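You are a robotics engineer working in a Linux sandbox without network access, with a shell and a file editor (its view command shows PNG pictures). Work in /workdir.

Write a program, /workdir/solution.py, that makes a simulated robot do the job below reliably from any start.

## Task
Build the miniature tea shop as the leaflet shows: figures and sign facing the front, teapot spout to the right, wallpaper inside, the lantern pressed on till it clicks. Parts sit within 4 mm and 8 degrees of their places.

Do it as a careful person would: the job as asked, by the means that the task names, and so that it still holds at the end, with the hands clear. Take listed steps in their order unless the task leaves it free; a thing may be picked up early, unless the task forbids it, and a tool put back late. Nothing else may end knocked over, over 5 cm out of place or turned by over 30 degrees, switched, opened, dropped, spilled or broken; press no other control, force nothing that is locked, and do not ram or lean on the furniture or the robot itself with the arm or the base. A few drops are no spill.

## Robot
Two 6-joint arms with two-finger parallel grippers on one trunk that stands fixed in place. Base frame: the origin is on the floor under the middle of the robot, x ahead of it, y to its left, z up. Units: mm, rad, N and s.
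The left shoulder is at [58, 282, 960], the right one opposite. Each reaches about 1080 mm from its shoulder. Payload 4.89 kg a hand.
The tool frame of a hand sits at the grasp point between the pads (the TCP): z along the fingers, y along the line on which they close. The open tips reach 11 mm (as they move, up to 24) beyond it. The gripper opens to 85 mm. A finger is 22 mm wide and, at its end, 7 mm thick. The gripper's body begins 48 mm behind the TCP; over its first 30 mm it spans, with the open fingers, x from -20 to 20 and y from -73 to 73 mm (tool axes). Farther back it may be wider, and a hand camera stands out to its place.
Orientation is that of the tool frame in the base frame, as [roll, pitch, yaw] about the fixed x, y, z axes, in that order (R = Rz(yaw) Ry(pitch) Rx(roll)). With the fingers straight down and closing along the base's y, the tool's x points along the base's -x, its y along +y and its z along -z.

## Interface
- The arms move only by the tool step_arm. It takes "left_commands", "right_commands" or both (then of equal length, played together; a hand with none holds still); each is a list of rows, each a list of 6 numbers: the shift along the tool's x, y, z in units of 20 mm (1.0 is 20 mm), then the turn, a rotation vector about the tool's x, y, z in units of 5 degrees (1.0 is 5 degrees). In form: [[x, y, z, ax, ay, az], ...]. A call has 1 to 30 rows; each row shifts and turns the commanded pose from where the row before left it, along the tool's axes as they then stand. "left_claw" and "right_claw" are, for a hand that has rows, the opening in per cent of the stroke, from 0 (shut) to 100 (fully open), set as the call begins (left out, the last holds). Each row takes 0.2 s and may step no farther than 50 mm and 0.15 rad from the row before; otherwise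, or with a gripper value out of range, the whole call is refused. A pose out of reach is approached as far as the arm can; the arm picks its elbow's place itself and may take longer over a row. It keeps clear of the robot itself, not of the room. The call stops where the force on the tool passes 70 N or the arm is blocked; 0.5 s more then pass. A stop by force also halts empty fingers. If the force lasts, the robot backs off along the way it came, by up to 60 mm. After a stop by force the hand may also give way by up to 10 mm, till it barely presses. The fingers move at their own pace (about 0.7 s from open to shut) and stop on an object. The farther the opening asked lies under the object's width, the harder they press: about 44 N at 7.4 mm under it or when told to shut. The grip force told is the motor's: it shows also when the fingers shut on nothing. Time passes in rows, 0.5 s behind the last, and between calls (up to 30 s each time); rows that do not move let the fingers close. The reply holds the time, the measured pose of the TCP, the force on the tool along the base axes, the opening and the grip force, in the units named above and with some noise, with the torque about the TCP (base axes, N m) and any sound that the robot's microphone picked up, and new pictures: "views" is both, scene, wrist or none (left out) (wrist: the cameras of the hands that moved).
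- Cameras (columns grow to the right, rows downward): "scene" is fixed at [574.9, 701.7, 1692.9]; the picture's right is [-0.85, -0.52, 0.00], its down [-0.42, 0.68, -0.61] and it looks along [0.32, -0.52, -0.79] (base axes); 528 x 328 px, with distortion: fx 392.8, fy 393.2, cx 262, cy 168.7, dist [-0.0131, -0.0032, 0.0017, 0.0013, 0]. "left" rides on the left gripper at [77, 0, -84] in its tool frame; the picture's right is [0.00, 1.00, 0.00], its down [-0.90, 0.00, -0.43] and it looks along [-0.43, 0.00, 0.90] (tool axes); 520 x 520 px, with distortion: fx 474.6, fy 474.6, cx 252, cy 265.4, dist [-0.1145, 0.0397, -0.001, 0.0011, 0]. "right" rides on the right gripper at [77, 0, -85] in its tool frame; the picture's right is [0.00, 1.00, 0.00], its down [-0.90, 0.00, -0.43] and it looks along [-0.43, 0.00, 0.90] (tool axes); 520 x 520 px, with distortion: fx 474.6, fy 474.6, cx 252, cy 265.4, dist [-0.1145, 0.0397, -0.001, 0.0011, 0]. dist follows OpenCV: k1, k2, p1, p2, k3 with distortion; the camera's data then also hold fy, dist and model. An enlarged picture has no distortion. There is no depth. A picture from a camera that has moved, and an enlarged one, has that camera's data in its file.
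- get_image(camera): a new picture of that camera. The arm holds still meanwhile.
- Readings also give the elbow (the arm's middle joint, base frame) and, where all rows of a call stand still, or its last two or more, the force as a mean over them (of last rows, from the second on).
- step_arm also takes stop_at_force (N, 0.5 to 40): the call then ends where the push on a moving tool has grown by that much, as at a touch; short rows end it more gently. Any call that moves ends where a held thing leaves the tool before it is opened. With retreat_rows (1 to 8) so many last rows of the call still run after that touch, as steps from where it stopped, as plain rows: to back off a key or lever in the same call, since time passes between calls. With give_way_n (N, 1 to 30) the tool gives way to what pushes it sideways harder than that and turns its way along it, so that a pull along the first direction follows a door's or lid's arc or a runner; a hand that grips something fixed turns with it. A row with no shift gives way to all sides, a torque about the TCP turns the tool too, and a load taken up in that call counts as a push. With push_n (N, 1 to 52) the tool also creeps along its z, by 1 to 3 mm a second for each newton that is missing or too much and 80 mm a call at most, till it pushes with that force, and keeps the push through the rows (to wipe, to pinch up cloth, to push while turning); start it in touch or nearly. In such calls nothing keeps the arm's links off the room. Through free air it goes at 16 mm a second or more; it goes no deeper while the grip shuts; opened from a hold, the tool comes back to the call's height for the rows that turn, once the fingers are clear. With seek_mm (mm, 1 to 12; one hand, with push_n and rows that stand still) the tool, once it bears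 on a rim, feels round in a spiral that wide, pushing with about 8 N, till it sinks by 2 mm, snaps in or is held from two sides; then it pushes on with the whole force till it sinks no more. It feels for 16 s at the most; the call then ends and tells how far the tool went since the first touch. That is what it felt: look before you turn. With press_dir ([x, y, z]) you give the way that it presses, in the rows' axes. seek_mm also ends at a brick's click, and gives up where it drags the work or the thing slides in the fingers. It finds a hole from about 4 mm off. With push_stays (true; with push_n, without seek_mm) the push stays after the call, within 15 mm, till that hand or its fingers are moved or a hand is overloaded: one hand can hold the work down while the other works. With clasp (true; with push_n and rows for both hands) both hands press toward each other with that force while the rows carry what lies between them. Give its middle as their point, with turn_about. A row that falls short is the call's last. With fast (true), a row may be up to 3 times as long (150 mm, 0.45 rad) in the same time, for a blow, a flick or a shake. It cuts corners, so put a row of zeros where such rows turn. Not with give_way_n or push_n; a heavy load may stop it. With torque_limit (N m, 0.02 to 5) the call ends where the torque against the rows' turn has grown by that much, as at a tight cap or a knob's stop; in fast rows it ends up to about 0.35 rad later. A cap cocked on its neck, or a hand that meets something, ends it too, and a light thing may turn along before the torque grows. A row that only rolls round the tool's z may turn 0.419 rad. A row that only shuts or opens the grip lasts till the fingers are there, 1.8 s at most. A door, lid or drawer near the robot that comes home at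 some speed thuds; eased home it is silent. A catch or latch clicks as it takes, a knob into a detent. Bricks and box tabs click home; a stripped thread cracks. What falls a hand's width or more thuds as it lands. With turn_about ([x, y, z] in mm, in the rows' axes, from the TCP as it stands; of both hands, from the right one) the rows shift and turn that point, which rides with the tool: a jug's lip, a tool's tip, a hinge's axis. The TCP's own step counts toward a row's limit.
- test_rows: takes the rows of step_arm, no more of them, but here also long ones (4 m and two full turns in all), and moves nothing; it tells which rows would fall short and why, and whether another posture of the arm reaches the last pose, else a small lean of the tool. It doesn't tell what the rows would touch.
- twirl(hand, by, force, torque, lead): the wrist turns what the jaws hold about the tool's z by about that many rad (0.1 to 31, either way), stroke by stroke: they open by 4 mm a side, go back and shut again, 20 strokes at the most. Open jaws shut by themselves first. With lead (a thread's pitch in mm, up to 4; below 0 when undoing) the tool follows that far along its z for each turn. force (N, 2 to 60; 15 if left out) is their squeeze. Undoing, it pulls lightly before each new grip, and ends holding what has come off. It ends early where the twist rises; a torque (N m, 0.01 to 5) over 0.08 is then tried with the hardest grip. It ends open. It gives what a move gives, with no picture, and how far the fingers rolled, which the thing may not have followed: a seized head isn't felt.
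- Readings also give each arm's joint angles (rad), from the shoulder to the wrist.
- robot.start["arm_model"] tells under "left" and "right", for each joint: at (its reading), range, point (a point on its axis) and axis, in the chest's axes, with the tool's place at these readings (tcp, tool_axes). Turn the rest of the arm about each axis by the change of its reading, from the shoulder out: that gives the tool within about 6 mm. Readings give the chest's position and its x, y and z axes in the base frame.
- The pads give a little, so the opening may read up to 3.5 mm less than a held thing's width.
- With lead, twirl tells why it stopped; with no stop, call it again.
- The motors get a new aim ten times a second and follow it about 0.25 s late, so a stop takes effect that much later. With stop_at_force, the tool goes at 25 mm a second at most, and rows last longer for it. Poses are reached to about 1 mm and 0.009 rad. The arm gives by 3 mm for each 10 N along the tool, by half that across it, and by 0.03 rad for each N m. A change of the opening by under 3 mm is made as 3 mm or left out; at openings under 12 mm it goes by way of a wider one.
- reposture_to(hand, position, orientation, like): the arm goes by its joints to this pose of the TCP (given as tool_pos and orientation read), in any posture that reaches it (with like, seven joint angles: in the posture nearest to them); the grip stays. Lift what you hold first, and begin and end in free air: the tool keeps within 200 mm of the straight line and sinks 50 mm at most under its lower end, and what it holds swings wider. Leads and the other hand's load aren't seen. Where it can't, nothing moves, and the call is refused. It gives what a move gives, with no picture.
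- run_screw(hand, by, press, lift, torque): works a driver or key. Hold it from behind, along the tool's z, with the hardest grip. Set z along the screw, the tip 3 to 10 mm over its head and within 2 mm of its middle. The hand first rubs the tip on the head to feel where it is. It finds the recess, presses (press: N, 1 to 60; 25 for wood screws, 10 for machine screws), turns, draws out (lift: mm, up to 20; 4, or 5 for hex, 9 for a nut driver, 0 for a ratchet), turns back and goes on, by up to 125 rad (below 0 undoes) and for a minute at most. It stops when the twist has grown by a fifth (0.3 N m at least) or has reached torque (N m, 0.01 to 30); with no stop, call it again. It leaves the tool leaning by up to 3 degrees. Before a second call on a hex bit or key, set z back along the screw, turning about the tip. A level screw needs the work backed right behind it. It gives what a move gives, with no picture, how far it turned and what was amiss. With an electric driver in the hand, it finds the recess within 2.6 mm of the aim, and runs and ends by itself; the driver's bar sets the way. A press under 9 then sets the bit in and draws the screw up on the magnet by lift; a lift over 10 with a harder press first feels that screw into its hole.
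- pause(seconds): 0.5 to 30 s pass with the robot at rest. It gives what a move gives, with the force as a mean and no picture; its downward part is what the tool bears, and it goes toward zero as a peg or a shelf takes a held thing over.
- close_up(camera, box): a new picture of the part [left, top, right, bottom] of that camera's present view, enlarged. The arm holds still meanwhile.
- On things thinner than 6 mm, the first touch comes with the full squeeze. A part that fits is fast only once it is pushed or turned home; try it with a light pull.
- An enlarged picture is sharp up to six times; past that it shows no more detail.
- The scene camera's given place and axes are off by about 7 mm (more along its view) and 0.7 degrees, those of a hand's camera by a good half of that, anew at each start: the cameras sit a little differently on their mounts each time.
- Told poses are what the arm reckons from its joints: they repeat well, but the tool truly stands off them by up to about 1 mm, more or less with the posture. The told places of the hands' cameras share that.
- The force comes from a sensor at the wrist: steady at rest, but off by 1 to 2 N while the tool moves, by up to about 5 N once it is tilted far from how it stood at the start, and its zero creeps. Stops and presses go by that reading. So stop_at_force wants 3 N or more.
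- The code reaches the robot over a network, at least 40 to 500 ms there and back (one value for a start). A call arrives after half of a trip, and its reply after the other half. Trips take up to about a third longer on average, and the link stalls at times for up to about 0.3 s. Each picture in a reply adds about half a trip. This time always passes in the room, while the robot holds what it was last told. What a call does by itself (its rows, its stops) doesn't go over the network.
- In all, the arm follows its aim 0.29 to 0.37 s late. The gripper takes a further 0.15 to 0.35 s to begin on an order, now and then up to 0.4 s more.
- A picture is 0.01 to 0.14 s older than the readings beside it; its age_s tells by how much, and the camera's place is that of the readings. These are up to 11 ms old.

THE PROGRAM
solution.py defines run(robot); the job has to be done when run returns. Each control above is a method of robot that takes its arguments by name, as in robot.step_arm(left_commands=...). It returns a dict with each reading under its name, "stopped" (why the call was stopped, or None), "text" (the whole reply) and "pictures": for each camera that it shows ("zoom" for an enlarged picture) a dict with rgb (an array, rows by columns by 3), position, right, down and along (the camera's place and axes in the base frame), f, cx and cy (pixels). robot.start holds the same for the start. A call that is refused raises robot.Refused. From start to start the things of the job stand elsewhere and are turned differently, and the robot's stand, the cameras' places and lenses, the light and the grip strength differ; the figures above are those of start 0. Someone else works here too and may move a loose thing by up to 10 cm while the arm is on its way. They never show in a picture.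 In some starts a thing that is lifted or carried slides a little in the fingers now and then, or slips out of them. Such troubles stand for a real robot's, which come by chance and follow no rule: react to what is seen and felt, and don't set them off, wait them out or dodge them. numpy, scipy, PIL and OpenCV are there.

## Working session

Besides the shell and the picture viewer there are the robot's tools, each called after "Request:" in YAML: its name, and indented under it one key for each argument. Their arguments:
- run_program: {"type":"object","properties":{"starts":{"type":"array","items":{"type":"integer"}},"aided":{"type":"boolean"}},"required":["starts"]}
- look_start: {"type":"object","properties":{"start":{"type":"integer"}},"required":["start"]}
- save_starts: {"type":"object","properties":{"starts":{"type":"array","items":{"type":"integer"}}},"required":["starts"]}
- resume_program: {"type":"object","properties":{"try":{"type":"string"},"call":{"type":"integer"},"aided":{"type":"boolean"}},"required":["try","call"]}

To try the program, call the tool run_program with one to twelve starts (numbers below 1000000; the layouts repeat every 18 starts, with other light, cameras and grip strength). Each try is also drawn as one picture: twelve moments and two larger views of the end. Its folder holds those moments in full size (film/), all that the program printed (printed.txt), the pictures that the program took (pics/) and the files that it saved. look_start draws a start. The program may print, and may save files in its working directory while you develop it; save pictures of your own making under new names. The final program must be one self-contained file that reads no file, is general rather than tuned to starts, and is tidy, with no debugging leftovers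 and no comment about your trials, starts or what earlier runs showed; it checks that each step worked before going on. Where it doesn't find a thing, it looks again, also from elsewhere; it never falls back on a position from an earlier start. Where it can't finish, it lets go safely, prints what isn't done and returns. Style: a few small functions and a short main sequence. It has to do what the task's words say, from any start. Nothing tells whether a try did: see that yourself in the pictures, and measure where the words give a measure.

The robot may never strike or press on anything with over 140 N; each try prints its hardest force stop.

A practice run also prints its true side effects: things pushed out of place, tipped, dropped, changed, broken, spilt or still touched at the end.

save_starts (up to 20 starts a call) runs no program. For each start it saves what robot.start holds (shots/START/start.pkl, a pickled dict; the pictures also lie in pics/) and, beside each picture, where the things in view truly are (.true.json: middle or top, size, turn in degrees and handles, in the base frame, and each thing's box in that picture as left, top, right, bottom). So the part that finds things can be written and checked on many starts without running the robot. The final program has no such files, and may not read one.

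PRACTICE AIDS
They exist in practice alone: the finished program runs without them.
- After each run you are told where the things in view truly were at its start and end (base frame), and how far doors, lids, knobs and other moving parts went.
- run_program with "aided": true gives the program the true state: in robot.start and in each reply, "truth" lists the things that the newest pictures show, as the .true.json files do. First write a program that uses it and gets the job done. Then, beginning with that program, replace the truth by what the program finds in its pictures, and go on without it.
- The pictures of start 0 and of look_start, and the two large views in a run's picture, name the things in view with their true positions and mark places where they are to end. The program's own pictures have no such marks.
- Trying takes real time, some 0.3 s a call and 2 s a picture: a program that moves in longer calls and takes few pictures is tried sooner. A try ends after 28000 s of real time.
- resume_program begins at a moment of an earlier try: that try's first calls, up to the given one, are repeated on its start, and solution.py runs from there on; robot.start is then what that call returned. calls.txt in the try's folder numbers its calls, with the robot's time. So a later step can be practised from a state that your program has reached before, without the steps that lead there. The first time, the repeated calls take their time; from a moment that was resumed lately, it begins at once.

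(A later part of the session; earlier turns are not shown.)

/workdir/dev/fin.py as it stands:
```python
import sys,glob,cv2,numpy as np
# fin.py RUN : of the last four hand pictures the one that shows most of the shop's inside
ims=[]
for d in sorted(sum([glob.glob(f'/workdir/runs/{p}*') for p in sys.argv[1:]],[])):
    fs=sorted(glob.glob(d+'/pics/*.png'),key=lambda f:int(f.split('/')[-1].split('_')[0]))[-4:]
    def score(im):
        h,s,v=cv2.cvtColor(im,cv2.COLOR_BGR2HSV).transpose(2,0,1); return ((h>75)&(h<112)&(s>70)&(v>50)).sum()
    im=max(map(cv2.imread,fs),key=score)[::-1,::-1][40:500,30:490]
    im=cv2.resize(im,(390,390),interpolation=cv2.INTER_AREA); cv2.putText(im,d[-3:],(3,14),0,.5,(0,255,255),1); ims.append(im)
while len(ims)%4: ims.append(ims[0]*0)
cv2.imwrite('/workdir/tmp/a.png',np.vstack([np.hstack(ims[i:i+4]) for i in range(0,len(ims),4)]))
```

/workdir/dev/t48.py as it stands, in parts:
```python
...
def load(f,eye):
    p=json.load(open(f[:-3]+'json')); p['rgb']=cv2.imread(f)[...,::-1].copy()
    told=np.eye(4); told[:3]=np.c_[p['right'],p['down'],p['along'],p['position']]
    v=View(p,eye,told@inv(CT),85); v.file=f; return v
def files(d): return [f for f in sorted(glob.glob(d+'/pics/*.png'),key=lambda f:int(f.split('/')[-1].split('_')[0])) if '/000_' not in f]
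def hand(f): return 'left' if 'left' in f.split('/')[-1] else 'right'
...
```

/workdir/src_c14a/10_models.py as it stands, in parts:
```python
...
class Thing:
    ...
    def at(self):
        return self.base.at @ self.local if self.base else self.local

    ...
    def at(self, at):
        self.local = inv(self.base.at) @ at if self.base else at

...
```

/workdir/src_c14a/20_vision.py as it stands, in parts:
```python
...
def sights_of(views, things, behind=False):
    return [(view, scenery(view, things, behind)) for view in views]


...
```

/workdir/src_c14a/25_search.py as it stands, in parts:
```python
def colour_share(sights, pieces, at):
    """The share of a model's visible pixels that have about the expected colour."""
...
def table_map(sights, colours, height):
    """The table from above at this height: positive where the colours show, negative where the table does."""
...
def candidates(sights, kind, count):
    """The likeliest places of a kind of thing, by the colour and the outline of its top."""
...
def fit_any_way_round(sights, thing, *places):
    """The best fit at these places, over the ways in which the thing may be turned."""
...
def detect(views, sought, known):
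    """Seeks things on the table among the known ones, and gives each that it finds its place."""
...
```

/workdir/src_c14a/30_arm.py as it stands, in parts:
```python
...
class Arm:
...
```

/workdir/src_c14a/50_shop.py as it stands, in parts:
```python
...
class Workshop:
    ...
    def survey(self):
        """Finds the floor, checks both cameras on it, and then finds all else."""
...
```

Request:
run_program:
  starts: [287,288,289,290,291,292,293,294,295,296,297,298]

```text
start 287: the program ran to its end; ended at 1955 s after 757 calls; force stops 0; side effects: none; picture: runs/047_start287/film.png
truly, at the start (base frame, mm): miniature shop floor middle [827.0, 21.0, 755.0], turned -12.0 degrees; miniature dresser middle [910.0, -367.0, 776.0], turned 105.0 degrees; miniature counter middle [950.0, -209.0, 760.0], turned -85.0 degrees; miniature tea urn middle [633.0, -65.0, 767.0], turned -125.0 degrees; miniature teapot middle [754.0, -167.0, 753.0], turned -103.0 degrees; miniature cake middle [1033.0, -251.0, 749.0], turned -153.0 degrees; miniature table middle [1037.0, -94.0, 758.0], turned 117.0 degrees; miniature stool middle [646.0, -369.0, 753.0], turned 169.0 degrees; miniature stool middle [798.0, -306.0, 753.0], turned -78.0 degrees; miniature plant pot middle [833.0, -176.0, 760.0], turned -108.0 degrees; miniature bush middle [630.0, 64.0, 762.0], turned 107.0 degrees; miniature lamp post middle [701.0, -449.0, 777.0], turned -35.0 degrees; small cat figure middle [794.0, -253.0, 769.0], turned -69.0 degrees; small frog figure middle [695.0, -214.0, 768.0], turned -77.0 degrees; small rabbit figure middle [656.0, -294.0, 775.0], turned 172.0 degrees; long miniature wall middle [980.0, 357.0, 813.0], turned -112.0 degrees
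truly, at the end (base frame, mm): miniature shop floor middle [760.0, 65.0, 755.0], turned 1.0 degrees; miniature dresser middle [680.0, 118.0, 798.0], turned 2.0 degrees; miniature counter middle [760.0, 71.0, 782.0], turned 2.0 degrees; miniature tea urn middle [838.0, 122.0, 789.0], turned -173.0 degrees; miniature teapot middle [723.0, 70.0, 806.0], turned 2.0 degrees; miniature cake middle [798.0, 72.0, 802.0], turned 174.0 degrees; miniature table middle [700.0, 4.0, 780.0], turned -12.0 degrees; miniature stool middle [653.0, 3.0, 775.0], turned 170.0 degrees; miniature bush middle [814.0, 3.0, 815.0], turned 107.0 degrees; miniature lamp post middle [873.0, 4.0, 799.0], turned 137.0 degrees; small cat figure middle [759.0, 118.0, 791.0], turned 2.0 degrees; small frog figure middle [653.0, 3.0, 808.0], turned 0.0 degrees; small rabbit figure middle [745.0, 6.0, 815.0], turned 1.0 degrees; long miniature wall middle [758.0, 147.0, 811.0], turned 1.0 degrees; short miniature wall middle [633.0, 104.0, 816.0], turned 91.0 degrees; short miniature wall middle [885.0, 110.0, 816.0], turned -89.0 degrees

start 288: the program ran to its end; ended at 2252 s after 852 calls; force stops 0; side effects: none; picture: runs/047_start288/film.png
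truly, at the start (base frame, mm): miniature shop floor middle [908.0, 104.0, 755.0], turned -88.0 degrees; miniature dresser middle [1075.0, -378.0, 776.0], turned -174.0 degrees; miniature counter middle [1048.0, -241.0, 760.0], turned 111.0 degrees; miniature tea urn middle [807.0, -168.0, 767.0], turned 126.0 degrees; miniature teapot middle [817.0, -86.0, 753.0], turned -88.0 degrees; miniature cake middle [880.0, -304.0, 749.0], turned 0.0 degrees; miniature table middle [961.0, -322.0, 758.0], turned 159.0 degrees; miniature stool middle [697.0, 80.0, 753.0], turned 8.0 degrees; miniature stool middle [749.0, -43.0, 753.0], turned 151.0 degrees; miniature plant pot middle [760.0, -108.0, 760.0], turned -93.0 degrees; miniature bush middle [970.0, -137.0, 762.0], turned -139.0 degrees; miniature lamp post middle [780.0, -332.0, 777.0], turned -126.0 degrees; small cat figure middle [692.0, -22.0, 769.0], turned -93.0 degrees; small frog figure middle [722.0, -167.0, 768.0], turned 19.0 degrees; small rabbit figure middle [676.0, -278.0, 775.0], turned -70.0 degrees; long miniature wall middle [1005.0, 434.0, 813.0], turned -103.0 degrees
truly, at the end (base frame, mm): miniature shop floor middle [749.0, 146.0, 755.0], turned -88.0 degrees; miniature dresser middle [801.0, 227.0, 798.0], turned -87.0 degrees; miniature counter middle [755.0, 147.0, 782.0], turned -88.0 degrees; miniature tea urn middle [807.0, 69.0, 789.0], turned 39.0 degrees; miniature teapot middle [753.0, 185.0, 806.0], turned -87.0 degrees; miniature cake middle [756.0, 108.0, 802.0], turned -87.0 degrees; miniature table middle [686.0, 206.0, 780.0], turned -48.0 degrees; miniature stool middle [688.0, 159.0, 775.0], turned -82.0 degrees; miniature stool middle [684.0, 252.0, 775.0], turned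 64.0 degrees; miniature plant pot middle [687.0, 91.0, 782.0], turned 179.0 degrees; miniature bush middle [687.0, 91.0, 815.0], turned -14.0 degrees; miniature lamp post middle [690.0, 32.0, 799.0], turned 147.0 degrees; small cat figure middle [801.0, 148.0, 791.0], turned -87.0 degrees; small frog figure middle [684.0, 252.0, 808.0], turned -88.0 degrees; small rabbit figure middle [688.0, 160.0, 815.0], turned -88.0 degrees; long miniature wall middle [831.0, 150.0, 811.0], turned -88.0 degrees

start 289: the program ran to its end; ended at 1819 s after 760 calls; force stops 0; side effects: none; picture: runs/047_start289/film.png
truly, at the start (base frame, mm): miniature shop floor middle [864.0, -40.0, 755.0], turned -87.0 degrees; miniature dresser middle [978.0, -270.0, 776.0], turned -6.0 degrees; miniature counter middle [789.0, -408.0, 760.0], turned 88.0 degrees; miniature tea urn middle [669.0, -155.0, 767.0], turned 8.0 degrees; miniature teapot middle [830.0, -254.0, 753.0], turned -104.0 degrees; miniature cake middle [730.0, -289.0, 749.0], turned -94.0 degrees; miniature table middle [985.0, -381.0, 758.0], turned 101.0 degrees; miniature stool middle [903.0, -330.0, 753.0], turned -38.0 degrees; miniature stool middle [883.0, -530.0, 753.0], turned -144.0 degrees; miniature plant pot middle [765.0, -228.0, 760.0], turned 98.0 degrees; miniature bush middle [717.0, 52.0, 762.0], turned 6.0 degrees; miniature lamp post middle [914.0, -221.0, 777.0], turned 27.0 degrees; small cat figure middle [664.0, -228.0, 769.0], turned -72.0 degrees; small frog figure middle [668.0, -296.0, 768.0], turned -100.0 degrees; small rabbit figure middle [673.0, -411.0, 775.0], turned -68.0 degrees; long miniature wall middle [1029.0, 269.0, 813.0], turned -86.0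 degrees
truly, at the end (base frame, mm): miniature shop floor middle [754.0, -40.0, 755.0], turned -87.0 degrees; miniature dresser middle [805.0, 40.0, 798.0], turned -87.0 degrees; miniature counter middle [760.0, -40.0, 782.0], turned -87.0 degrees; miniature teapot middle [758.0, -2.0, 806.0], turned -87.0 degrees; miniature cake middle [763.0, -78.0, 802.0], turned 179.0 degrees; miniature table middle [691.0, 18.0, 780.0], turned -126.0 degrees; miniature stool middle [694.0, -28.0, 775.0], turned -126.0 degrees; miniature stool middle [688.0, 64.0, 775.0], turned 129.0 degrees; miniature plant pot middle [694.0, -96.0, 782.0], turned 12.0 degrees; miniature bush middle [694.0, -97.0, 815.0], turned -80.0 degrees; miniature lamp post middle [697.0, -156.0, 799.0], turned -60.0 degrees; small cat figure middle [806.0, -37.0, 791.0], turned -86.0 degrees; small frog figure middle [689.0, 64.0, 808.0], turned -89.0 degrees; small rabbit figure middle [695.0, -28.0, 815.0], turned -88.0 degrees; long miniature wall middle [836.0, -36.0, 811.0], turned -87.0 degrees; short miniature wall middle [790.0, 88.0, 816.0], turned 3.0 degrees

start 290: the program ran to its end; ended at 1975 s after 735 calls; force stops 0; side effects: none; picture: runs/047_start290/film.png
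truly, at the start (base frame, mm): miniature shop floor middle [820.0, 47.0, 755.0], turned -30.0 degrees; miniature dresser middle [664.0, -407.0, 776.0], turned 6.0 degrees; miniature counter middle [995.0, -298.0, 760.0], turned 78.0 degrees; miniature tea urn middle [903.0, -366.0, 767.0], turned 113.0 degrees; miniature teapot middle [926.0, -166.0, 753.0], turned -65.0 degrees; miniature cake middle [827.0, -453.0, 749.0], turned -62.0 degrees; miniature table middle [857.0, -157.0, 758.0], turned -60.0 degrees; miniature stool middle [818.0, -312.0, 753.0], turned -89.0 degrees; miniature stool middle [836.0, -239.0, 753.0], turned -71.0 degrees; miniature plant pot middle [756.0, -203.0, 760.0], turned -114.0 degrees; miniature bush middle [919.0, -296.0, 762.0], turned 67.0 degrees; miniature lamp post middle [758.0, -421.0, 777.0], turned 115.0 degrees; small cat figure middle [658.0, -149.0, 769.0], turned 58.0 degrees; small frog figure middle [674.0, -264.0, 768.0], turned -92.0 degrees; small rabbit figure middle [676.0, -345.0, 775.0], turned -133.0 degrees; long miniature wall middle [984.0, 417.0, 813.0], turned -80.0 degrees
truly, at the end (base frame, mm): miniature shop floor middle [791.0, 92.0, 755.0], turned -3.0 degrees; miniature dresser middle [716.0, 151.0, 798.0], turned -3.0 degrees; miniature counter middle [791.0, 99.0, 782.0], turned -2.0 degrees; miniature tea urn middle [874.0, 143.0, 789.0], turned -99.0 degrees; miniature teapot middle [753.0, 100.0, 806.0], turned -3.0 degrees; miniature cake middle [829.0, 97.0, 802.0], turned 125.0 degrees; miniature table middle [726.0, 35.0, 780.0], turned -62.0 degrees; miniature stool middle [681.0, 37.0, 775.0], turned -74.0 degrees; miniature bush middle [839.0, 26.0, 815.0], turned 133.0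 degrees; miniature lamp post middle [900.0, 23.0, 799.0], turned -69.0 degrees; small cat figure middle [793.0, 145.0, 791.0], turned 0.0 degrees; small frog figure middle [681.0, 37.0, 808.0], turned -4.0 degrees; small rabbit figure middle [772.0, 33.0, 815.0], turned -3.0 degrees; long miniature wall middle [795.0, 174.0, 811.0], turned -3.0 degrees; short miniature wall middle [667.0, 140.0, 816.0], turned 87.0 degrees; short miniature wall middle [919.0, 129.0, 816.0], turned -93.0 degrees

start 291: the program ran to its end; ended at 2068 s after 774 calls; force stops 0; side effects: none; picture: runs/047_start291/film.png
truly, at the start (base frame, mm): miniature shop floor middle [897.0, 149.0, 755.0], turned -91.0 degrees; miniature dresser middle [1085.0, -312.0, 776.0], turned -65.0 degrees; miniature counter middle [808.0, -151.0, 760.0], turned -119.0 degrees; miniature tea urn middle [700.0, 90.0, 767.0], turned -45.0 degrees; miniature teapot middle [875.0, -49.0, 753.0], turned -79.0 degrees; miniature cake middle [968.0, -187.0, 749.0], turned 153.0 degrees; miniature table middle [965.0, -77.0, 758.0], turned 126.0 degrees; miniature stool middle [671.0, 155.0, 753.0], turned 160.0 degrees; miniature stool middle [760.0, 114.0, 753.0], turned -140.0 degrees; miniature plant pot middle [821.0, -37.0, 760.0], turned -5.0 degrees; miniature bush middle [678.0, 29.0, 762.0], turned -93.0 degrees; miniature lamp post middle [936.0, -327.0, 777.0], turned -9.0 degrees; small cat figure middle [671.0, -47.0, 769.0], turned -55.0 degrees; small frog figure middle [674.0, -148.0, 768.0], turned -88.0 degrees; small rabbit figure middle [759.0, -309.0, 775.0], turned -119.0 degrees; long miniature wall middle [986.0, 473.0, 813.0], turned -92.0 degrees
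truly, at the end (base frame, mm): miniature shop floor middle [828.0, 133.0, 755.0], turned -91.0 degrees; miniature dresser middle [883.0, 210.0, 798.0], turned -91.0 degrees; miniature counter middle [834.0, 133.0, 782.0], turned -91.0 degrees; miniature tea urn middle [881.0, 53.0, 789.0], turned 39.0 degrees; miniature teapot middle [834.0, 172.0, 806.0], turned -91.0 degrees; miniature cake middle [833.0, 95.0, 802.0], turned 142.0 degrees; miniature table middle [768.0, 196.0, 780.0], turned -175.0 degrees; miniature stool middle [768.0, 150.0, 775.0], turned 69.0 degrees; miniature stool middle [769.0, 242.0, 775.0], turned 130.0 degrees; miniature plant pot middle [763.0, 82.0, 782.0], turned -151.0 degrees; miniature bush middle [762.0, 82.0, 815.0], turned 177.0 degrees; miniature lamp post middle [762.0, 22.0, 799.0], turned -101.0 degrees; small cat figure middle [880.0, 132.0, 791.0], turned -91.0 degrees; small frog figure middle [769.0, 243.0, 808.0], turned -91.0 degrees; small rabbit figure middle [768.0, 150.0, 815.0], turned -92.0 degrees; long miniature wall middle [910.0, 132.0, 811.0], turned -91.0 degrees

start 292: the program ran to its end; ended at 2078 s after 834 calls; force stops 0; side effects: none; picture: runs/047_start292/film.png
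truly, at the start (base frame, mm): miniature shop floor middle [890.0, 60.0, 755.0], turned -87.0 degrees; miniature dresser middle [796.0, -271.0, 776.0], turned -94.0 degrees; miniature counter middle [1044.0, -175.0, 760.0], turned -98.0 degrees; miniature tea urn middle [725.0, 49.0, 767.0], turned 76.0 degrees; miniature teapot middle [869.0, -145.0, 753.0], turned -8.0 degrees; miniature cake middle [1034.0, 42.0, 749.0], turned -46.0 degrees; miniature table middle [739.0, -20.0, 758.0], turned 124.0 degrees; miniature stool middle [937.0, -154.0, 753.0], turned 16.0 degrees; miniature stool middle [784.0, -386.0, 753.0], turned -39.0 degrees; miniature plant pot middle [750.0, -94.0, 760.0], turned -86.0 degrees; miniature bush middle [659.0, -184.0, 762.0], turned -44.0 degrees; miniature lamp post middle [987.0, -342.0, 777.0], turned -163.0 degrees; small cat figure middle [651.0, -88.0, 769.0], turned 3.0 degrees; small frog figure middle [805.0, -172.0, 768.0], turned 4.0 degrees; small rabbit figure middle [694.0, -287.0, 775.0], turned -113.0 degrees; long miniature wall middle [979.0, 402.0, 813.0], turned -101.0 degrees
truly, at the end (base frame, mm): miniature shop floor middle [723.0, 89.0, 755.0], turned -88.0 degrees; miniature dresser middle [775.0, 168.0, 798.0], turned -88.0 degrees; miniature counter middle [729.0, 89.0, 782.0], turned 91.0 degrees; miniature tea urn middle [780.0, 10.0, 789.0], turned -12.0 degrees; miniature teapot middle [728.0, 127.0, 806.0], turned -88.0 degrees; miniature cake middle [730.0, 51.0, 802.0], turned 75.0 degrees; miniature table middle [661.0, 149.0, 780.0], turned 36.0 degrees; miniature stool middle [662.0, 103.0, 775.0], turned 148.0 degrees; miniature stool middle [659.0, 195.0, 775.0], turned -127.0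 degrees; miniature plant pot middle [660.0, 35.0, 782.0], turned -174.0 degrees; miniature bush middle [660.0, 35.0, 815.0], turned -132.0 degrees; miniature lamp post middle [663.0, -25.0, 799.0], turned -80.0 degrees; small cat figure middle [775.0, 90.0, 791.0], turned -87.0 degrees; small frog figure middle [659.0, 196.0, 808.0], turned -89.0 degrees; small rabbit figure middle [662.0, 103.0, 815.0], turned -89.0 degrees; long miniature wall middle [805.0, 92.0, 811.0], turned -88.0 degrees
Mishap: the fingers did not close on the floor.

start 293: the program ran to its end; ended at 2374 s after 855 calls; force stops 0; side effects: none; picture: runs/047_start293/film.png
truly, at the start (base frame, mm): miniature shop floor middle [919.0, 31.0, 755.0], turned -90.0 degrees; miniature dresser middle [988.0, -189.0, 776.0], turned 27.0 degrees; miniature counter middle [691.0, -52.0, 760.0], turned 155.0 degrees; miniature tea urn middle [876.0, -477.0, 767.0], turned -15.0 degrees; miniature teapot middle [884.0, -171.0, 753.0], turned 8.0 degrees; miniature cake middle [793.0, -108.0, 749.0], turned -90.0 degrees; miniature table middle [754.0, 122.0, 758.0], turned -38.0 degrees; miniature stool middle [776.0, -198.0, 753.0], turned 170.0 degrees; miniature stool middle [940.0, -243.0, 753.0], turned 101.0 degrees; miniature plant pot middle [825.0, -200.0, 760.0], turned -85.0 degrees; miniature bush middle [938.0, -300.0, 762.0], turned -14.0 degrees; miniature lamp post middle [721.0, -353.0, 777.0], turned 121.0 degrees; small cat figure middle [671.0, -144.0, 769.0], turned 164.0 degrees; small frog figure middle [663.0, -207.0, 768.0], turned 128.0 degrees; small rabbit figure middle [652.0, -297.0, 775.0], turned -89.0 degrees; long miniature wall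 middle [969.0, 406.0, 813.0], turned -78.0 degrees
truly, at the end (base frame, mm): miniature shop floor middle [742.0, 43.0, 755.0], turned -89.0 degrees; miniature counter middle [748.0, 43.0, 782.0], turned -89.0 degrees; miniature teapot middle [748.0, 81.0, 806.0], turned -89.0 degrees; miniature cake middle [749.0, 5.0, 802.0], turned -179.0 degrees; miniature table middle [682.0, 104.0, 780.0], turned -118.0 degrees; miniature stool middle [682.0, 58.0, 775.0], turned 81.0 degrees; miniature stool middle [681.0, 150.0, 775.0], turned -102.0 degrees; miniature plant pot middle [679.0, -9.0, 782.0], turned -173.0 degrees; miniature bush middle [679.0, -9.0, 815.0], turned -103.0 degrees; miniature lamp post middle [680.0, -70.0, 799.0], turned 33.0 degrees; small frog figure middle [681.0, 150.0, 808.0], turned -92.0 degrees; small rabbit figure middle [682.0, 58.0, 815.0], turned -91.0 degrees; long miniature wall middle [824.0, 43.0, 811.0], turned -89.0 degrees; short miniature wall middle [783.0, 169.0, 816.0], turned 1.0 degrees; short miniature wall middle [786.0, -83.0, 816.0], turned -179.0 degrees; striped awning middle [785.0, 43.0, 879.0], turned 91.0 degrees

start 294: the program ran to its end; ended at 2146 s after 864 calls; force stops 0; side effects: none; picture: runs/047_start294/film.png
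truly, at the start (base frame, mm): miniature shop floor middle [856.0, 49.0, 755.0], turned -156.0 degrees; miniature dresser middle [802.0, -354.0, 776.0], turned -93.0 degrees; miniature counter middle [1017.0, -221.0, 760.0], turned 109.0 degrees; miniature tea urn middle [846.0, -133.0, 767.0], turned -97.0 degrees; miniature teapot middle [932.0, -228.0, 753.0], turned -74.0 degrees; miniature cake middle [720.0, -439.0, 749.0], turned -146.0 degrees; miniature table middle [936.0, -319.0, 758.0], turned -78.0 degrees; miniature stool middle [835.0, -212.0, 753.0], turned 156.0 degrees; miniature stool middle [881.0, -350.0, 753.0], turned 174.0 degrees; miniature plant pot middle [655.0, -49.0, 760.0], turned -94.0 degrees; miniature bush middle [663.0, -363.0, 762.0], turned -85.0 degrees; miniature lamp post middle [1025.0, -319.0, 777.0], turned -37.0 degrees; small cat figure middle [661.0, -139.0, 769.0], turned -89.0 degrees; small frog figure middle [678.0, -258.0, 768.0], turned -75.0 degrees; small rabbit figure middle [776.0, -228.0, 775.0], turned -72.0 degrees; long miniature wall middle [1048.0, 400.0, 813.0], turned -70.0 degrees
truly, at the end (base frame, mm): miniature shop floor middle [797.0, 63.0, 755.0], turned -170.0 degrees; miniature dresser middle [883.0, 23.0, 798.0], turned -170.0 degrees; miniature counter middle [798.0, 57.0, 782.0], turned -170.0 degrees; miniature tea urn middle [728.0, -5.0, 789.0], turned 124.0 degrees; miniature teapot middle [836.0, 64.0, 806.0], turned -170.0 degrees; miniature cake middle [761.0, 51.0, 802.0], turned 44.0 degrees; miniature table middle [848.0, 133.0, 780.0], turned 52.0 degrees; miniature stool middle [802.0, 125.0, 775.0], turned -14.0 degrees; miniature stool middle [893.0, 141.0, 775.0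], turned -35.0 degrees; miniature plant pot middle [735.0, 117.0, 782.0], turned 96.0 degrees; miniature bush middle [735.0, 117.0, 815.0], turned 105.0 degrees; miniature lamp post middle [676.0, 107.0, 799.0], turned -42.0 degrees; small cat figure middle [807.0, 12.0, 791.0], turned -170.0 degrees; small frog figure middle [893.0, 141.0, 808.0], turned -172.0 degrees; small rabbit figure middle [803.0, 125.0, 815.0], turned -171.0 degrees; long miniature wall middle [812.0, -17.0, 811.0], turned -170.0 degrees

start 295: the program ran to its end; ended at 2098 s after 738 calls; force stops 0; side effects: none; picture: runs/047_start295/film.png
truly, at the start (base frame, mm): miniature shop floor middle [907.0, 91.0, 755.0], turned -88.0 degrees; miniature dresser middle [820.0, -223.0, 776.0], turned -95.0 degrees; miniature counter middle [992.0, -269.0, 760.0], turned 63.0 degrees; miniature tea urn middle [705.0, 128.0, 767.0], turned -78.0 degrees; miniature teapot middle [882.0, -231.0, 753.0], turned -90.0 degrees; miniature cake middle [957.0, -136.0, 749.0], turned 139.0 degrees; miniature table middle [872.0, -99.0, 758.0], turned 30.0 degrees; miniature stool middle [661.0, -388.0, 753.0], turned 83.0 degrees; miniature stool middle [785.0, -308.0, 753.0], turned -58.0 degrees; miniature plant pot middle [699.0, -23.0, 760.0], turned -131.0 degrees; miniature bush middle [758.0, 21.0, 762.0], turned 13.0 degrees; miniature lamp post middle [810.0, -410.0, 777.0], turned -147.0 degrees; small cat figure middle [668.0, -150.0, 769.0], turned -70.0 degrees; small frog figure middle [797.0, -131.0, 768.0], turned -75.0 degrees; small rabbit figure middle [663.0, -312.0, 775.0], turned -11.0 degrees; long miniature wall middle [935.0, 400.0, 813.0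], turned -90.0 degrees
truly, at the end (base frame, mm): miniature shop floor middle [736.0, 76.0, 755.0], turned -89.0 degrees; miniature dresser middle [789.0, 156.0, 798.0], turned -90.0 degrees; miniature counter middle [743.0, 77.0, 782.0], turned 91.0 degrees; miniature tea urn middle [793.0, -3.0, 789.0], turned -164.0 degrees; miniature teapot middle [741.0, 114.0, 806.0], turned -88.0 degrees; miniature cake middle [744.0, 38.0, 802.0], turned -156.0 degrees; miniature table middle [675.0, 136.0, 780.0], turned -58.0 degrees; miniature stool middle [674.0, 182.0, 775.0], turned -6.0 degrees; miniature stool middle [676.0, 90.0, 775.0], turned -146.0 degrees; miniature plant pot middle [674.0, 22.0, 782.0], turned 140.0 degrees; miniature bush middle [674.0, 22.0, 815.0], turned -75.0 degrees; miniature lamp post middle [676.0, -37.0, 799.0], turned 124.0 degrees; small cat figure middle [789.0, 77.0, 791.0], turned -88.0 degrees; small frog figure middle [674.0, 183.0, 808.0], turned -90.0 degrees; small rabbit figure middle [676.0, 90.0, 815.0], turned -90.0 degrees; long miniature wall middle [818.0, 78.0, 811.0], turned -89.0 degrees

start 296: the program ran to its end; ended at 1828 s after 740 calls; force stops 0; side effects: none; picture: runs/047_start296/film.png
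truly, at the start (base frame, mm): miniature shop floor middle [883.0, 47.0, 755.0], turned -88.0 degrees; miniature dresser middle [891.0, -352.0, 776.0], turned -160.0 degrees; miniature counter middle [849.0, -467.0, 760.0], turned -56.0 degrees; miniature tea urn middle [857.0, -161.0, 767.0], turned -23.0 degrees; miniature teapot middle [888.0, -232.0, 753.0], turned -80.0 degrees; miniature cake middle [1023.0, -88.0, 749.0], turned 79.0 degrees; miniature table middle [984.0, -161.0, 758.0], turned 86.0 degrees; miniature stool middle [718.0, -222.0, 753.0], turned -167.0 degrees; miniature stool middle [774.0, -268.0, 753.0], turned -16.0 degrees; miniature plant pot middle [794.0, -183.0, 760.0], turned -9.0 degrees; miniature bush middle [1011.0, -248.0, 762.0], turned 141.0 degrees; miniature lamp post middle [734.0, -27.0, 777.0], turned -98.0 degrees; small cat figure middle [668.0, -104.0, 769.0], turned -76.0 degrees; small frog figure middle [658.0, -189.0, 768.0], turned -116.0 degrees; small rabbit figure middle [756.0, -388.0, 775.0], turned -67.0 degrees; long miniature wall middle [995.0, 374.0, 813.0], turned -95.0 degrees
truly, at the end (base frame, mm): miniature shop floor middle [743.0, 75.0, 755.0], turned -88.0 degrees; miniature counter middle [750.0, 75.0, 782.0], turned 92.0 degrees; miniature tea urn middle [801.0, -4.0, 789.0], turned -111.0 degrees; miniature teapot middle [748.0, 113.0, 806.0], turned -88.0 degrees; miniature cake middle [751.0, 37.0, 802.0], turned 140.0 degrees; miniature table middle [682.0, 134.0, 780.0], turned -166.0 degrees; miniature stool middle [683.0, 88.0, 775.0], turned 89.0 degrees; miniature stool middle [680.0, 181.0, 775.0], turned -104.0 degrees; miniature plant pot middle [681.0, 20.0, 782.0],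 turned -98.0 degrees; miniature bush middle [681.0, 20.0, 815.0], turned -112.0 degrees; miniature lamp post middle [683.0, -39.0, 799.0], turned 173.0 degrees; small cat figure middle [796.0, 77.0, 791.0], turned -88.0 degrees; small frog figure middle [680.0, 180.0, 808.0], turned -90.0 degrees; small rabbit figure middle [683.0, 88.0, 815.0], turned -89.0 degrees; long miniature wall middle [825.0, 77.0, 811.0], turned -88.0 degrees; short miniature wall middle [782.0, 202.0, 816.0], turned 2.0 degrees

start 297: the program ran to its end; ended at 2488 s after 934 calls; force stops 0; side effects: none; picture: runs/047_start297/film.png
truly, at the start (base frame, mm): miniature shop floor middle [889.0, -6.0, 755.0], turned -91.0 degrees; miniature dresser middle [830.0, -489.0, 776.0], turned 76.0 degrees; miniature counter middle [739.0, -524.0, 760.0], turned -79.0 degrees; miniature teapot middle [877.0, -269.0, 753.0], turned -81.0 degrees; miniature cake middle [980.0, -302.0, 749.0], turned -17.0 degrees; miniature table middle [733.0, 26.0, 758.0], turned 125.0 degrees; miniature stool middle [904.0, -213.0, 753.0], turned 67.0 degrees; miniature stool middle [743.0, -411.0, 753.0], turned -160.0 degrees; miniature plant pot middle [755.0, -209.0, 760.0], turned -87.0 degrees; miniature bush middle [666.0, -38.0, 762.0], turned -20.0 degrees; miniature lamp post middle [892.0, -344.0, 777.0], turned -158.0 degrees; small cat figure middle [801.0, -305.0, 769.0], turned -79.0 degrees; small frog figure middle [680.0, -306.0, 768.0], turned -79.0 degrees; small rabbit figure middle [665.0, -374.0, 775.0], turned -80.0 degrees; long miniature wall middle [1003.0, 312.0, 813.0], turned -91.0 degrees; short miniature wall middle [944.0, 383.0, 818.0],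 turned -91.0 degrees
truly, at the end (base frame, mm): miniature shop floor middle [761.0, 8.0, 755.0], turned -91.0 degrees; miniature dresser middle [817.0, 85.0, 798.0], turned -91.0 degrees; miniature counter middle [767.0, 8.0, 782.0], turned 89.0 degrees; miniature tea urn middle [814.0, -73.0, 789.0], turned 80.0 degrees; miniature teapot middle [768.0, 46.0, 806.0], turned -91.0 degrees; miniature cake middle [767.0, -30.0, 802.0], turned 107.0 degrees; miniature table middle [702.0, 71.0, 780.0], turned 35.0 degrees; miniature stool middle [701.0, 25.0, 775.0], turned -23.0 degrees; miniature stool middle [702.0, 117.0, 775.0], turned 109.0 degrees; miniature plant pot middle [696.0, -43.0, 782.0], turned -177.0 degrees; miniature bush middle [696.0, -43.0, 815.0], turned -109.0 degrees; miniature lamp post middle [696.0, -103.0, 799.0], turned 111.0 degrees; small cat figure middle [813.0, 7.0, 791.0], turned -90.0 degrees; small frog figure middle [702.0, 117.0, 808.0], turned -92.0 degrees; small rabbit figure middle [701.0, 24.0, 815.0], turned -92.0 degrees; long miniature wall middle [843.0, 7.0, 811.0], turned -91.0 degrees
Mishap: not found: counter.
Mishap: the urn is not where it was.

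start 298: the program ran to its end; ended at 2510 s after 875 calls; force stops 0; side effects: none; picture: runs/047_start298/film.png
truly, at the start (base frame, mm): miniature shop floor middle [794.0, 64.0, 755.0], turned -177.0 degrees; miniature dresser middle [761.0, -87.0, 776.0], turned 177.0 degrees; miniature counter middle [895.0, -119.0, 760.0], turned -179.0 degrees; miniature tea urn middle [805.0, -194.0, 767.0], turned 122.0 degrees; miniature teapot middle [875.0, -261.0, 753.0], turned -85.0 degrees; miniature cake middle [805.0, -432.0, 749.0], turned -82.0 degrees; miniature table middle [989.0, -278.0, 758.0], turned 21.0 degrees; miniature stool middle [983.0, -358.0, 753.0], turned 173.0 degrees; miniature stool middle [673.0, -395.0, 753.0], turned 132.0 degrees; miniature plant pot middle [689.0, -95.0, 760.0], turned -121.0 degrees; miniature bush middle [952.0, -195.0, 762.0], turned -113.0 degrees; miniature lamp post middle [819.0, -313.0, 777.0], turned 89.0 degrees; small cat figure middle [682.0, -157.0, 769.0], turned -91.0 degrees; small frog figure middle [708.0, -222.0, 768.0], turned -70.0 degrees; small rabbit figure middle [663.0, -339.0, 775.0], turned -102.0 degrees; long miniature wall middle [1024.0, 376.0, 813.0], turned -86.0 degrees
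truly, at the end (base frame, mm): miniature shop floor middle [794.0, 64.0, 755.0], turned -177.0 degrees; miniature dresser middle [875.0, 13.0, 798.0], turned -177.0 degrees; miniature counter middle [795.0, 58.0, 782.0], turned -177.0 degrees; miniature tea urn middle [717.0, 5.0, 789.0], turned -55.0 degrees; miniature teapot middle [833.0, 60.0, 806.0], turned -178.0 degrees; miniature cake middle [758.0, 56.0, 802.0], turned 101.0 degrees; miniature table middle [853.0, 126.0, 780.0], turned 104.0 degrees; miniature stool middle [808.0, 124.0, 775.0], turned -144.0 degrees; miniature stool middle [899.0, 129.0, 775.0], turned 140.0 degrees; miniature plant pot middle [739.0, 125.0, 782.0], turned 62.0 degrees; miniature bush middle [740.0, 125.0, 815.0], turned -70.0 degrees; miniature lamp post middle [679.0, 122.0, 799.0], turned -88.0 degrees; small cat figure middle [797.0, 12.0, 791.0], turned -176.0 degrees; small frog figure middle [899.0, 129.0, 808.0], turned -179.0 degrees; small rabbit figure middle [808.0, 125.0, 815.0], turned -178.0 degrees; long miniature wall middle [798.0, -18.0, 811.0], turned -177.0 degrees
Mishap: the teapot does not sit right.
Mishap: the fingers did not close on the lantern.
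```

```bash
cd /workdir; cd dev; python fin.py 047; cat t48.py; ls ../runs/047_start297 ../runs/047_start297/film; ls ../runs/047_start297/pics | head -5
```

```text
# t48.py RUN... : replay the survey and the sign's last study of finished runs; saves tmp/face/<run>.pkl
import sys,glob,json,pickle,os,warnings; warnings.simplefilter('ignore')
exec(''.join(open(f).read() for f in sorted(glob.glob('/workdir/src/*.py'))))
CT=np.eye(4); CT[:3]=np.c_[(0,1,0),(-.903,0,-.43),(-.43,0,.903),CAMERA]
def load(f,eye):
    p=json.load(open(f[:-3]+'json')); p['rgb']=cv2.imread(f)[...,::-1].copy()
    told=np.eye(4); told[:3]=np.c_[p['right'],p['down'],p['along'],p['position']]
    v=View(p,eye,told@inv(CT),85); v.file=f; return v
def files(d): return [f for f in sorted(glob.glob(d+'/pics/*.png'),key=lambda f:int(f.split('/')[-1].split('_')[0])) if '/000_' not in f]
def hand(f): return 'left' if 'left' in f.split('/')[-1] else 'right'
if __name__=='__main__':
  os.makedirs('/workdir/tmp/face',exist_ok=True)
  for d in sorted(sum([glob.glob(f'/workdir/runs/{p}*') for p in sys.argv[1:]],[])):
    class R: start=pickle.load(open('/workdir/shots/247/start.pkl','rb'))
    shop=Workshop(R); fs=files(d); q={h:[f for f in fs if hand(f)==h] for h in ('left','right')}
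    Workshop.travel=lambda *a,**k:None
    Arm.look=lambda arm:load(q[arm.name].pop(0),arm.eye)
    got={}; far=fit_any_way_round
    def spy(sights,thing,*places):
        r=far(sights,thing,*places)
        if thing.base:
            got['views']=[v for v,_ in sights]
            fits=[best_of(fit_upright(sights,thing,places[0]@place(yaw=t)@place(s)) for s in (0,-12,12)) for t in (0,180)]
            got.setdefault('m',[]).append('/'.join(f'{f.merit*f.count:.0f}' for f in fits))
        return r
    fit_any_way_round=spy
    try: shop.survey()
    except Exception as e: print(d,'ERR',repr(e)); continue
    finally: fit_any_way_round=far
    eyes={a.name:a.eye for a in shop.arms}
    out=dict(eyes={h:(e.mount,e.cast) for h,e in eyes.items()},survey=[v.file for v in got['views']],things=[(t.kind,t.at) for t in shop.things if not t.base])
    last=[load(f,eyes[hand(f)]) for f in fs[-8:]]
    aims=[v.told[:3,3]+380*v.told[:3,2] for v in last]
    chk=[v for v,a in zip(last,aims) if np.linalg.norm(a-aims[-1])<12]; st=last[:8-len(chk)][-3:]
    st=[v for v in st if hand(v.file)==hand(st[-1].file)]
    s=np.mean([v.told[:3,3]+viewing_distance('sign')*v.told[:3,2] for v in st],0); m=np.mean(aims[-len(chk):],0)
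    at=place(*m[:2],TABLE+22,np.degrees(np.arctan2(*(s-m)[1::-1]))-90)
    fl=Thing('floor',at); parts=[Thing(x.kind,x.seat,fl) for x in STEPS[:-1] if x.kind!='lamp']; sign=Thing('sign',SIGN.seat,parts[-1])
    for _ in range(3): fl.at=fit_upright(sights_of(chk,[fl,sign]+parts[:-1]),parts[-1],parts[-1].at).at@inv(AWNING.seat)
    sights=sights_of(st,[fl]+parts)
    fits=[best_of(fit_upright(sights,sign,sign.at@place(yaw=t)@place(s)) for s in (0,-12,12)) for t in (0,180)]
    out.update(floor=fl.at,study=[v.file for v in st],check=[v.file for v in chk])
    pickle.dump(out,open('/workdir/tmp/face/'+d.split('/')[-1]+'.pkl','wb'))
    print(d[-12:],got['m'],'end',len(st),len(chk),'/'.join(f'{f.merit*f.count:.0f}' for f in fits),flush=True)
../runs/047_start297:
calls.txt
film
film.png
pics
printed.txt
solution.py

../runs/047_start297/film:
00_0s.png
01_71s.png
02_127s.png
03_248s.png
04_398s.png
05_566s.png
06_876s.png
07_1146s.png
08_1416s.png
09_1745s.png
10_2041s.png
11_2488s.png
000_left.json
000_left.png
000_right.json
000_right.png
000_scene.json
```

View /workdir/tmp/a.png

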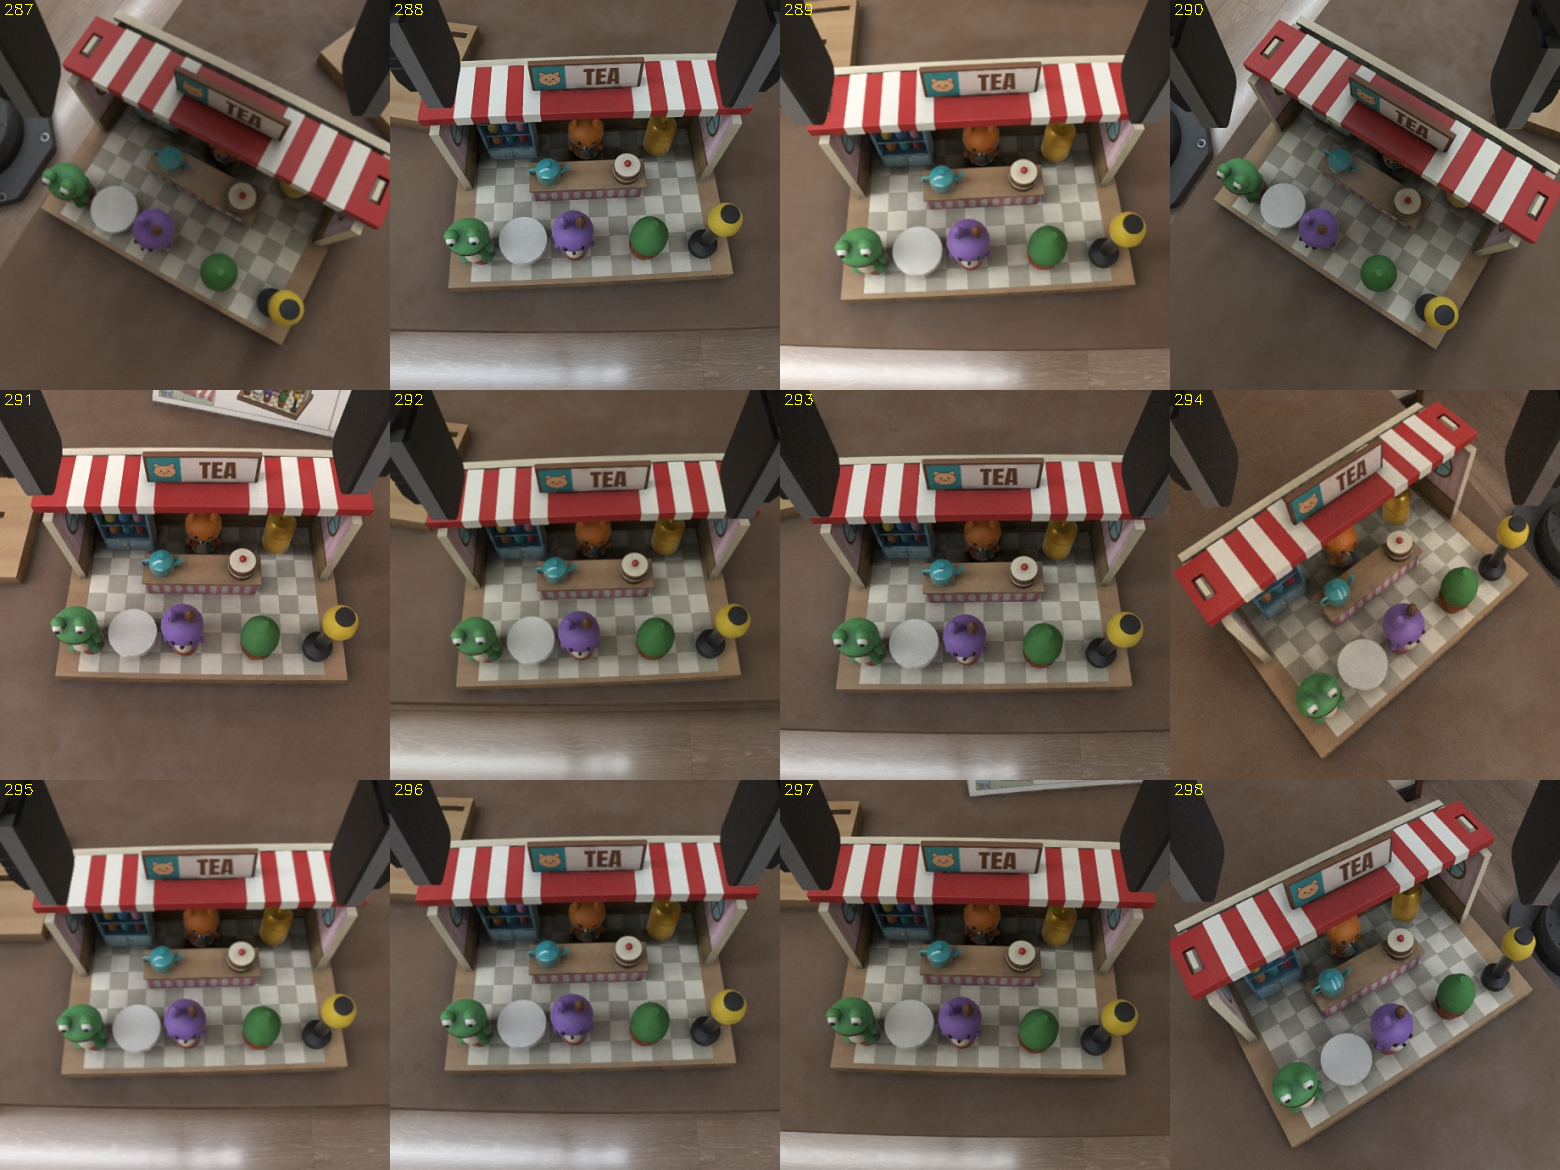

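```bash
cd /workdir/dev; cat > t58.py <<'E'
# t58.py RUN... : replay the first survey; print the weakest detection merits
from t48 import *
import t48
for d in sorted(sum([glob.glob(f'/workdir/runs/{p}*') for p in sys.argv[1:]],[])):
    class R: start=pickle.load(open('/workdir/shots/247/start.pkl','rb'))
    shop=Workshop(R); fs=files(d); q={h:[f for f in fs if hand(f)==h] for h in ('left','right')}
    Workshop.travel=lambda *a,**k:None
    Arm.look=lambda arm:load(q[arm.name].pop(0),arm.eye)
    log=[]
    def spy(sights,thing,*places):
        r=fit_any_way_round(sights,thing,*places); log.append((thing.kind,r,colour_share(sights,thing.pieces,r.at))); return r
    def det(views,sought,known):
        log.clear(); detect(views,sought,known); out=[]
        for t in sought:
            c=[x for x in log if x[0]==t.kind and (not t.known or x[1].at is t.at)]
            if c: k,r,cs=max(c,key=lambda x:x[1].merit); out.append((r.merit,f'{k}{"" if t.known else "?"} {r.merit:.2f}(c{cs:.2f} n{r.count})@{r.at[0,3]:.0f},{r.at[1,3]:.0f}'))
        wrong=[x for x in log if all(np.linalg.norm((t.at-x[1].at)[:2,3])>20 for t in sought+known if t.known)]
        if out: print(d[-3:],'; '.join(s for _,s in sorted(out)[:3]),'| best wrong',max([(round(float(x[1].merit),2),x[0]) for x in wrong],default=0),flush=True)
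    t48.fit_any_way_round,t48.detect=spy,det
    try: shop.survey()
    except Exception as e: print(d,'ERR',repr(e))
E
(python t58.py 047_start297 047_start298 047_start28 047_start290 > ../tmp/d1.txt 2>&1 & python t58.py 047_start29[1-6] > ../tmp/d2.txt 2>&1; wait); cat ../tmp/d1.txt ../tmp/d2.txt | cut -c1-200
```

```text
287 stool 0.48(c0.62 n157)@799,-307; teapot 0.54(c0.74 n173)@755,-167; urn 0.55(c0.61 n279)@635,-65 | best wrong (0.22, 'awning')
288 urn 0.54(c0.60 n118)@806,-168; stool 0.57(c0.69 n236)@748,-44; full rack 0.58(c0.75 n3228)@946,448 | best wrong (0.21, 'awning')
289 urn 0.45(c0.51 n135)@669,-156; stool 0.56(c0.71 n176)@903,-331; teapot 0.57(c0.77 n104)@830,-254 | best wrong (0.29, 'awning')
290 cat 0.43(c0.68 n143)@657,-150; urn 0.60(c0.68 n130)@903,-365; stool 0.60(c0.72 n159)@818,-312 | best wrong (0.33, 'awning')
297 counter? 0.07(c0.65 n61)@924,435; urn 0.31(c0.44 n81)@673,-130; lantern 0.54(c0.67 n169)@818,-385 | best wrong (0.35, 'awning')
297 counter? 0.08(c0.67 n64)@917,436 | best wrong (0.08, 'counter')
297 counter? 0.00(c0.22 n14)@849,-216 | best wrong (0.0, 'counter')
297 counter? 0.01(c0.23 n17)@754,-450 | best wrong (0.01, 'counter')
297 counter? 0.05(c0.36 n105)@802,-85 | best wrong (0.05, 'counter')
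297 counter? 0.09(c0.40 n122)@808,-87 | best wrong (0.09, 'counter')
297 counter? 0.06(c0.37 n55)@957,-15 | best wrong (0.06, 'counter')
297 counter? 0.06(c0.47 n65)@811,77 | best wrong (0.06, 'counter')
297 counter? 0.15(c0.74 n62)@924,438 | best wrong (0.15, 'counter')
297 counter? 0.20(c0.81 n96)@926,436 | best wrong (0.2, 'counter')
/workdir/runs/047_start297 ERR Trouble('not found: counter')
298 counter 0.49(c0.70 n1705)@896,-119; urn 0.50(c0.61 n178)@806,-194; lantern 0.50(c0.57 n82)@722,-327 | best wrong (0.23, 'awning')
291 urn 0.52(c0.62 n153)@699,91; stool 0.53(c0.66 n90)@670,154; stool 0.55(c0.71 n519)@760,114 | best wrong (0.27, 'awning')
292 cat 0.52(c0.69 n90)@650,-88; counter 0.53(c0.76 n892)@1043,-176; lantern 0.54(c0.60 n160)@743,-178 | best wrong (0.28, 'awning')
293 counter 0.46(c0.72 n648)@691,-53; urn 0.47(c0.69 n35)@876,-479; lantern 0.53(c0.66 n168)@845,-289 | best wrong (0.32, 'awning')
294 urn 0.56(c0.64 n399)@847,-134; lantern 0.58(c0.61 n166)@767,-171; teapot 0.58(c0.73 n108)@933,-228 | best wrong (0.32, 'awning')
295 teapot 0.46(c0.73 n89)@882,-231; urn 0.51(c0.58 n190)@705,127; full rack 0.53(c0.71 n3386)@875,399 | best wrong (0.35, 'awning')
296 counter? 0.06(c0.59 n56)@931,503; urn 0.36(c0.62 n154)@856,-162; cake 0.44(c0.71 n319)@1024,-88 | best wrong (0.14, 'table')
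296 counter 0.50(c0.68 n183)@848,-468 | best wrong (0.01, 'counter')
```

```bash
cd /workdir/dev; cat > t59.py <<'E'
from t48 import *
import t48
d=glob.glob(f'/workdir/runs/{sys.argv[1]}*')[0]
class R: start=pickle.load(open('/workdir/shots/247/start.pkl','rb'))
shop=Workshop(R); fs=files(d); q={h:[f for f in fs if hand(f)==h] for h in ('left','right')}
Workshop.travel=lambda *a,**k:None
Arm.look=lambda arm:load(q[arm.name].pop(0),arm.eye)
rounds=[]
def det(views,sought,known):
    if sought: rounds.append((views,list(known)))
    detect(views,sought,known)
t48.detect=det
try: shop.survey()
except Exception as e: print(e)
pickle.dump([([(v.file,v.eye.mount,v.eye.cast) for v in vs],[(t.kind,t.at,bool(t.base)) for t in k]) for vs,k in rounds],open(f'/workdir/tmp/rounds_{d[-3:]}.pkl','wb'))
ims=[];maps=[]
for vs,k in rounds[1:3]:
    s=sights_of(vs,k); print([c[:2,3] for c in candidates(s,'counter',8)])
    maps.append(cv2.resize(cv2.applyColorMap(np.uint8(127+127*table_map(s,('wood',),31).clip(-1,1)).T[::-1,::-1].copy(),cv2.COLORMAP_JET),(760,322)))
    ims+=[cv2.resize(v.rgb[...,::-1],(380,380)) for v in vs[:2]]
cv2.imwrite('/workdir/tmp/a.png',np.vstack([np.hstack(ims),np.hstack(maps)]))
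E
python t59.py 047_start297
```

```text
not found: counter
[array([713., 485.]), array([767., 338.]), array([914., 443.]), array([965., -88.]), array([872., 401.]), array([851., 119.]), array([968.,  77.]), array([869., 224.])]
[array([ 710., -169.]), array([ 839., -208.]), array([ 815., -187.]), array([ 671., -340.]), array([1022., -337.]), array([1022., -379.]), array([ 737., -511.]), array([ 641., -571.])]
```

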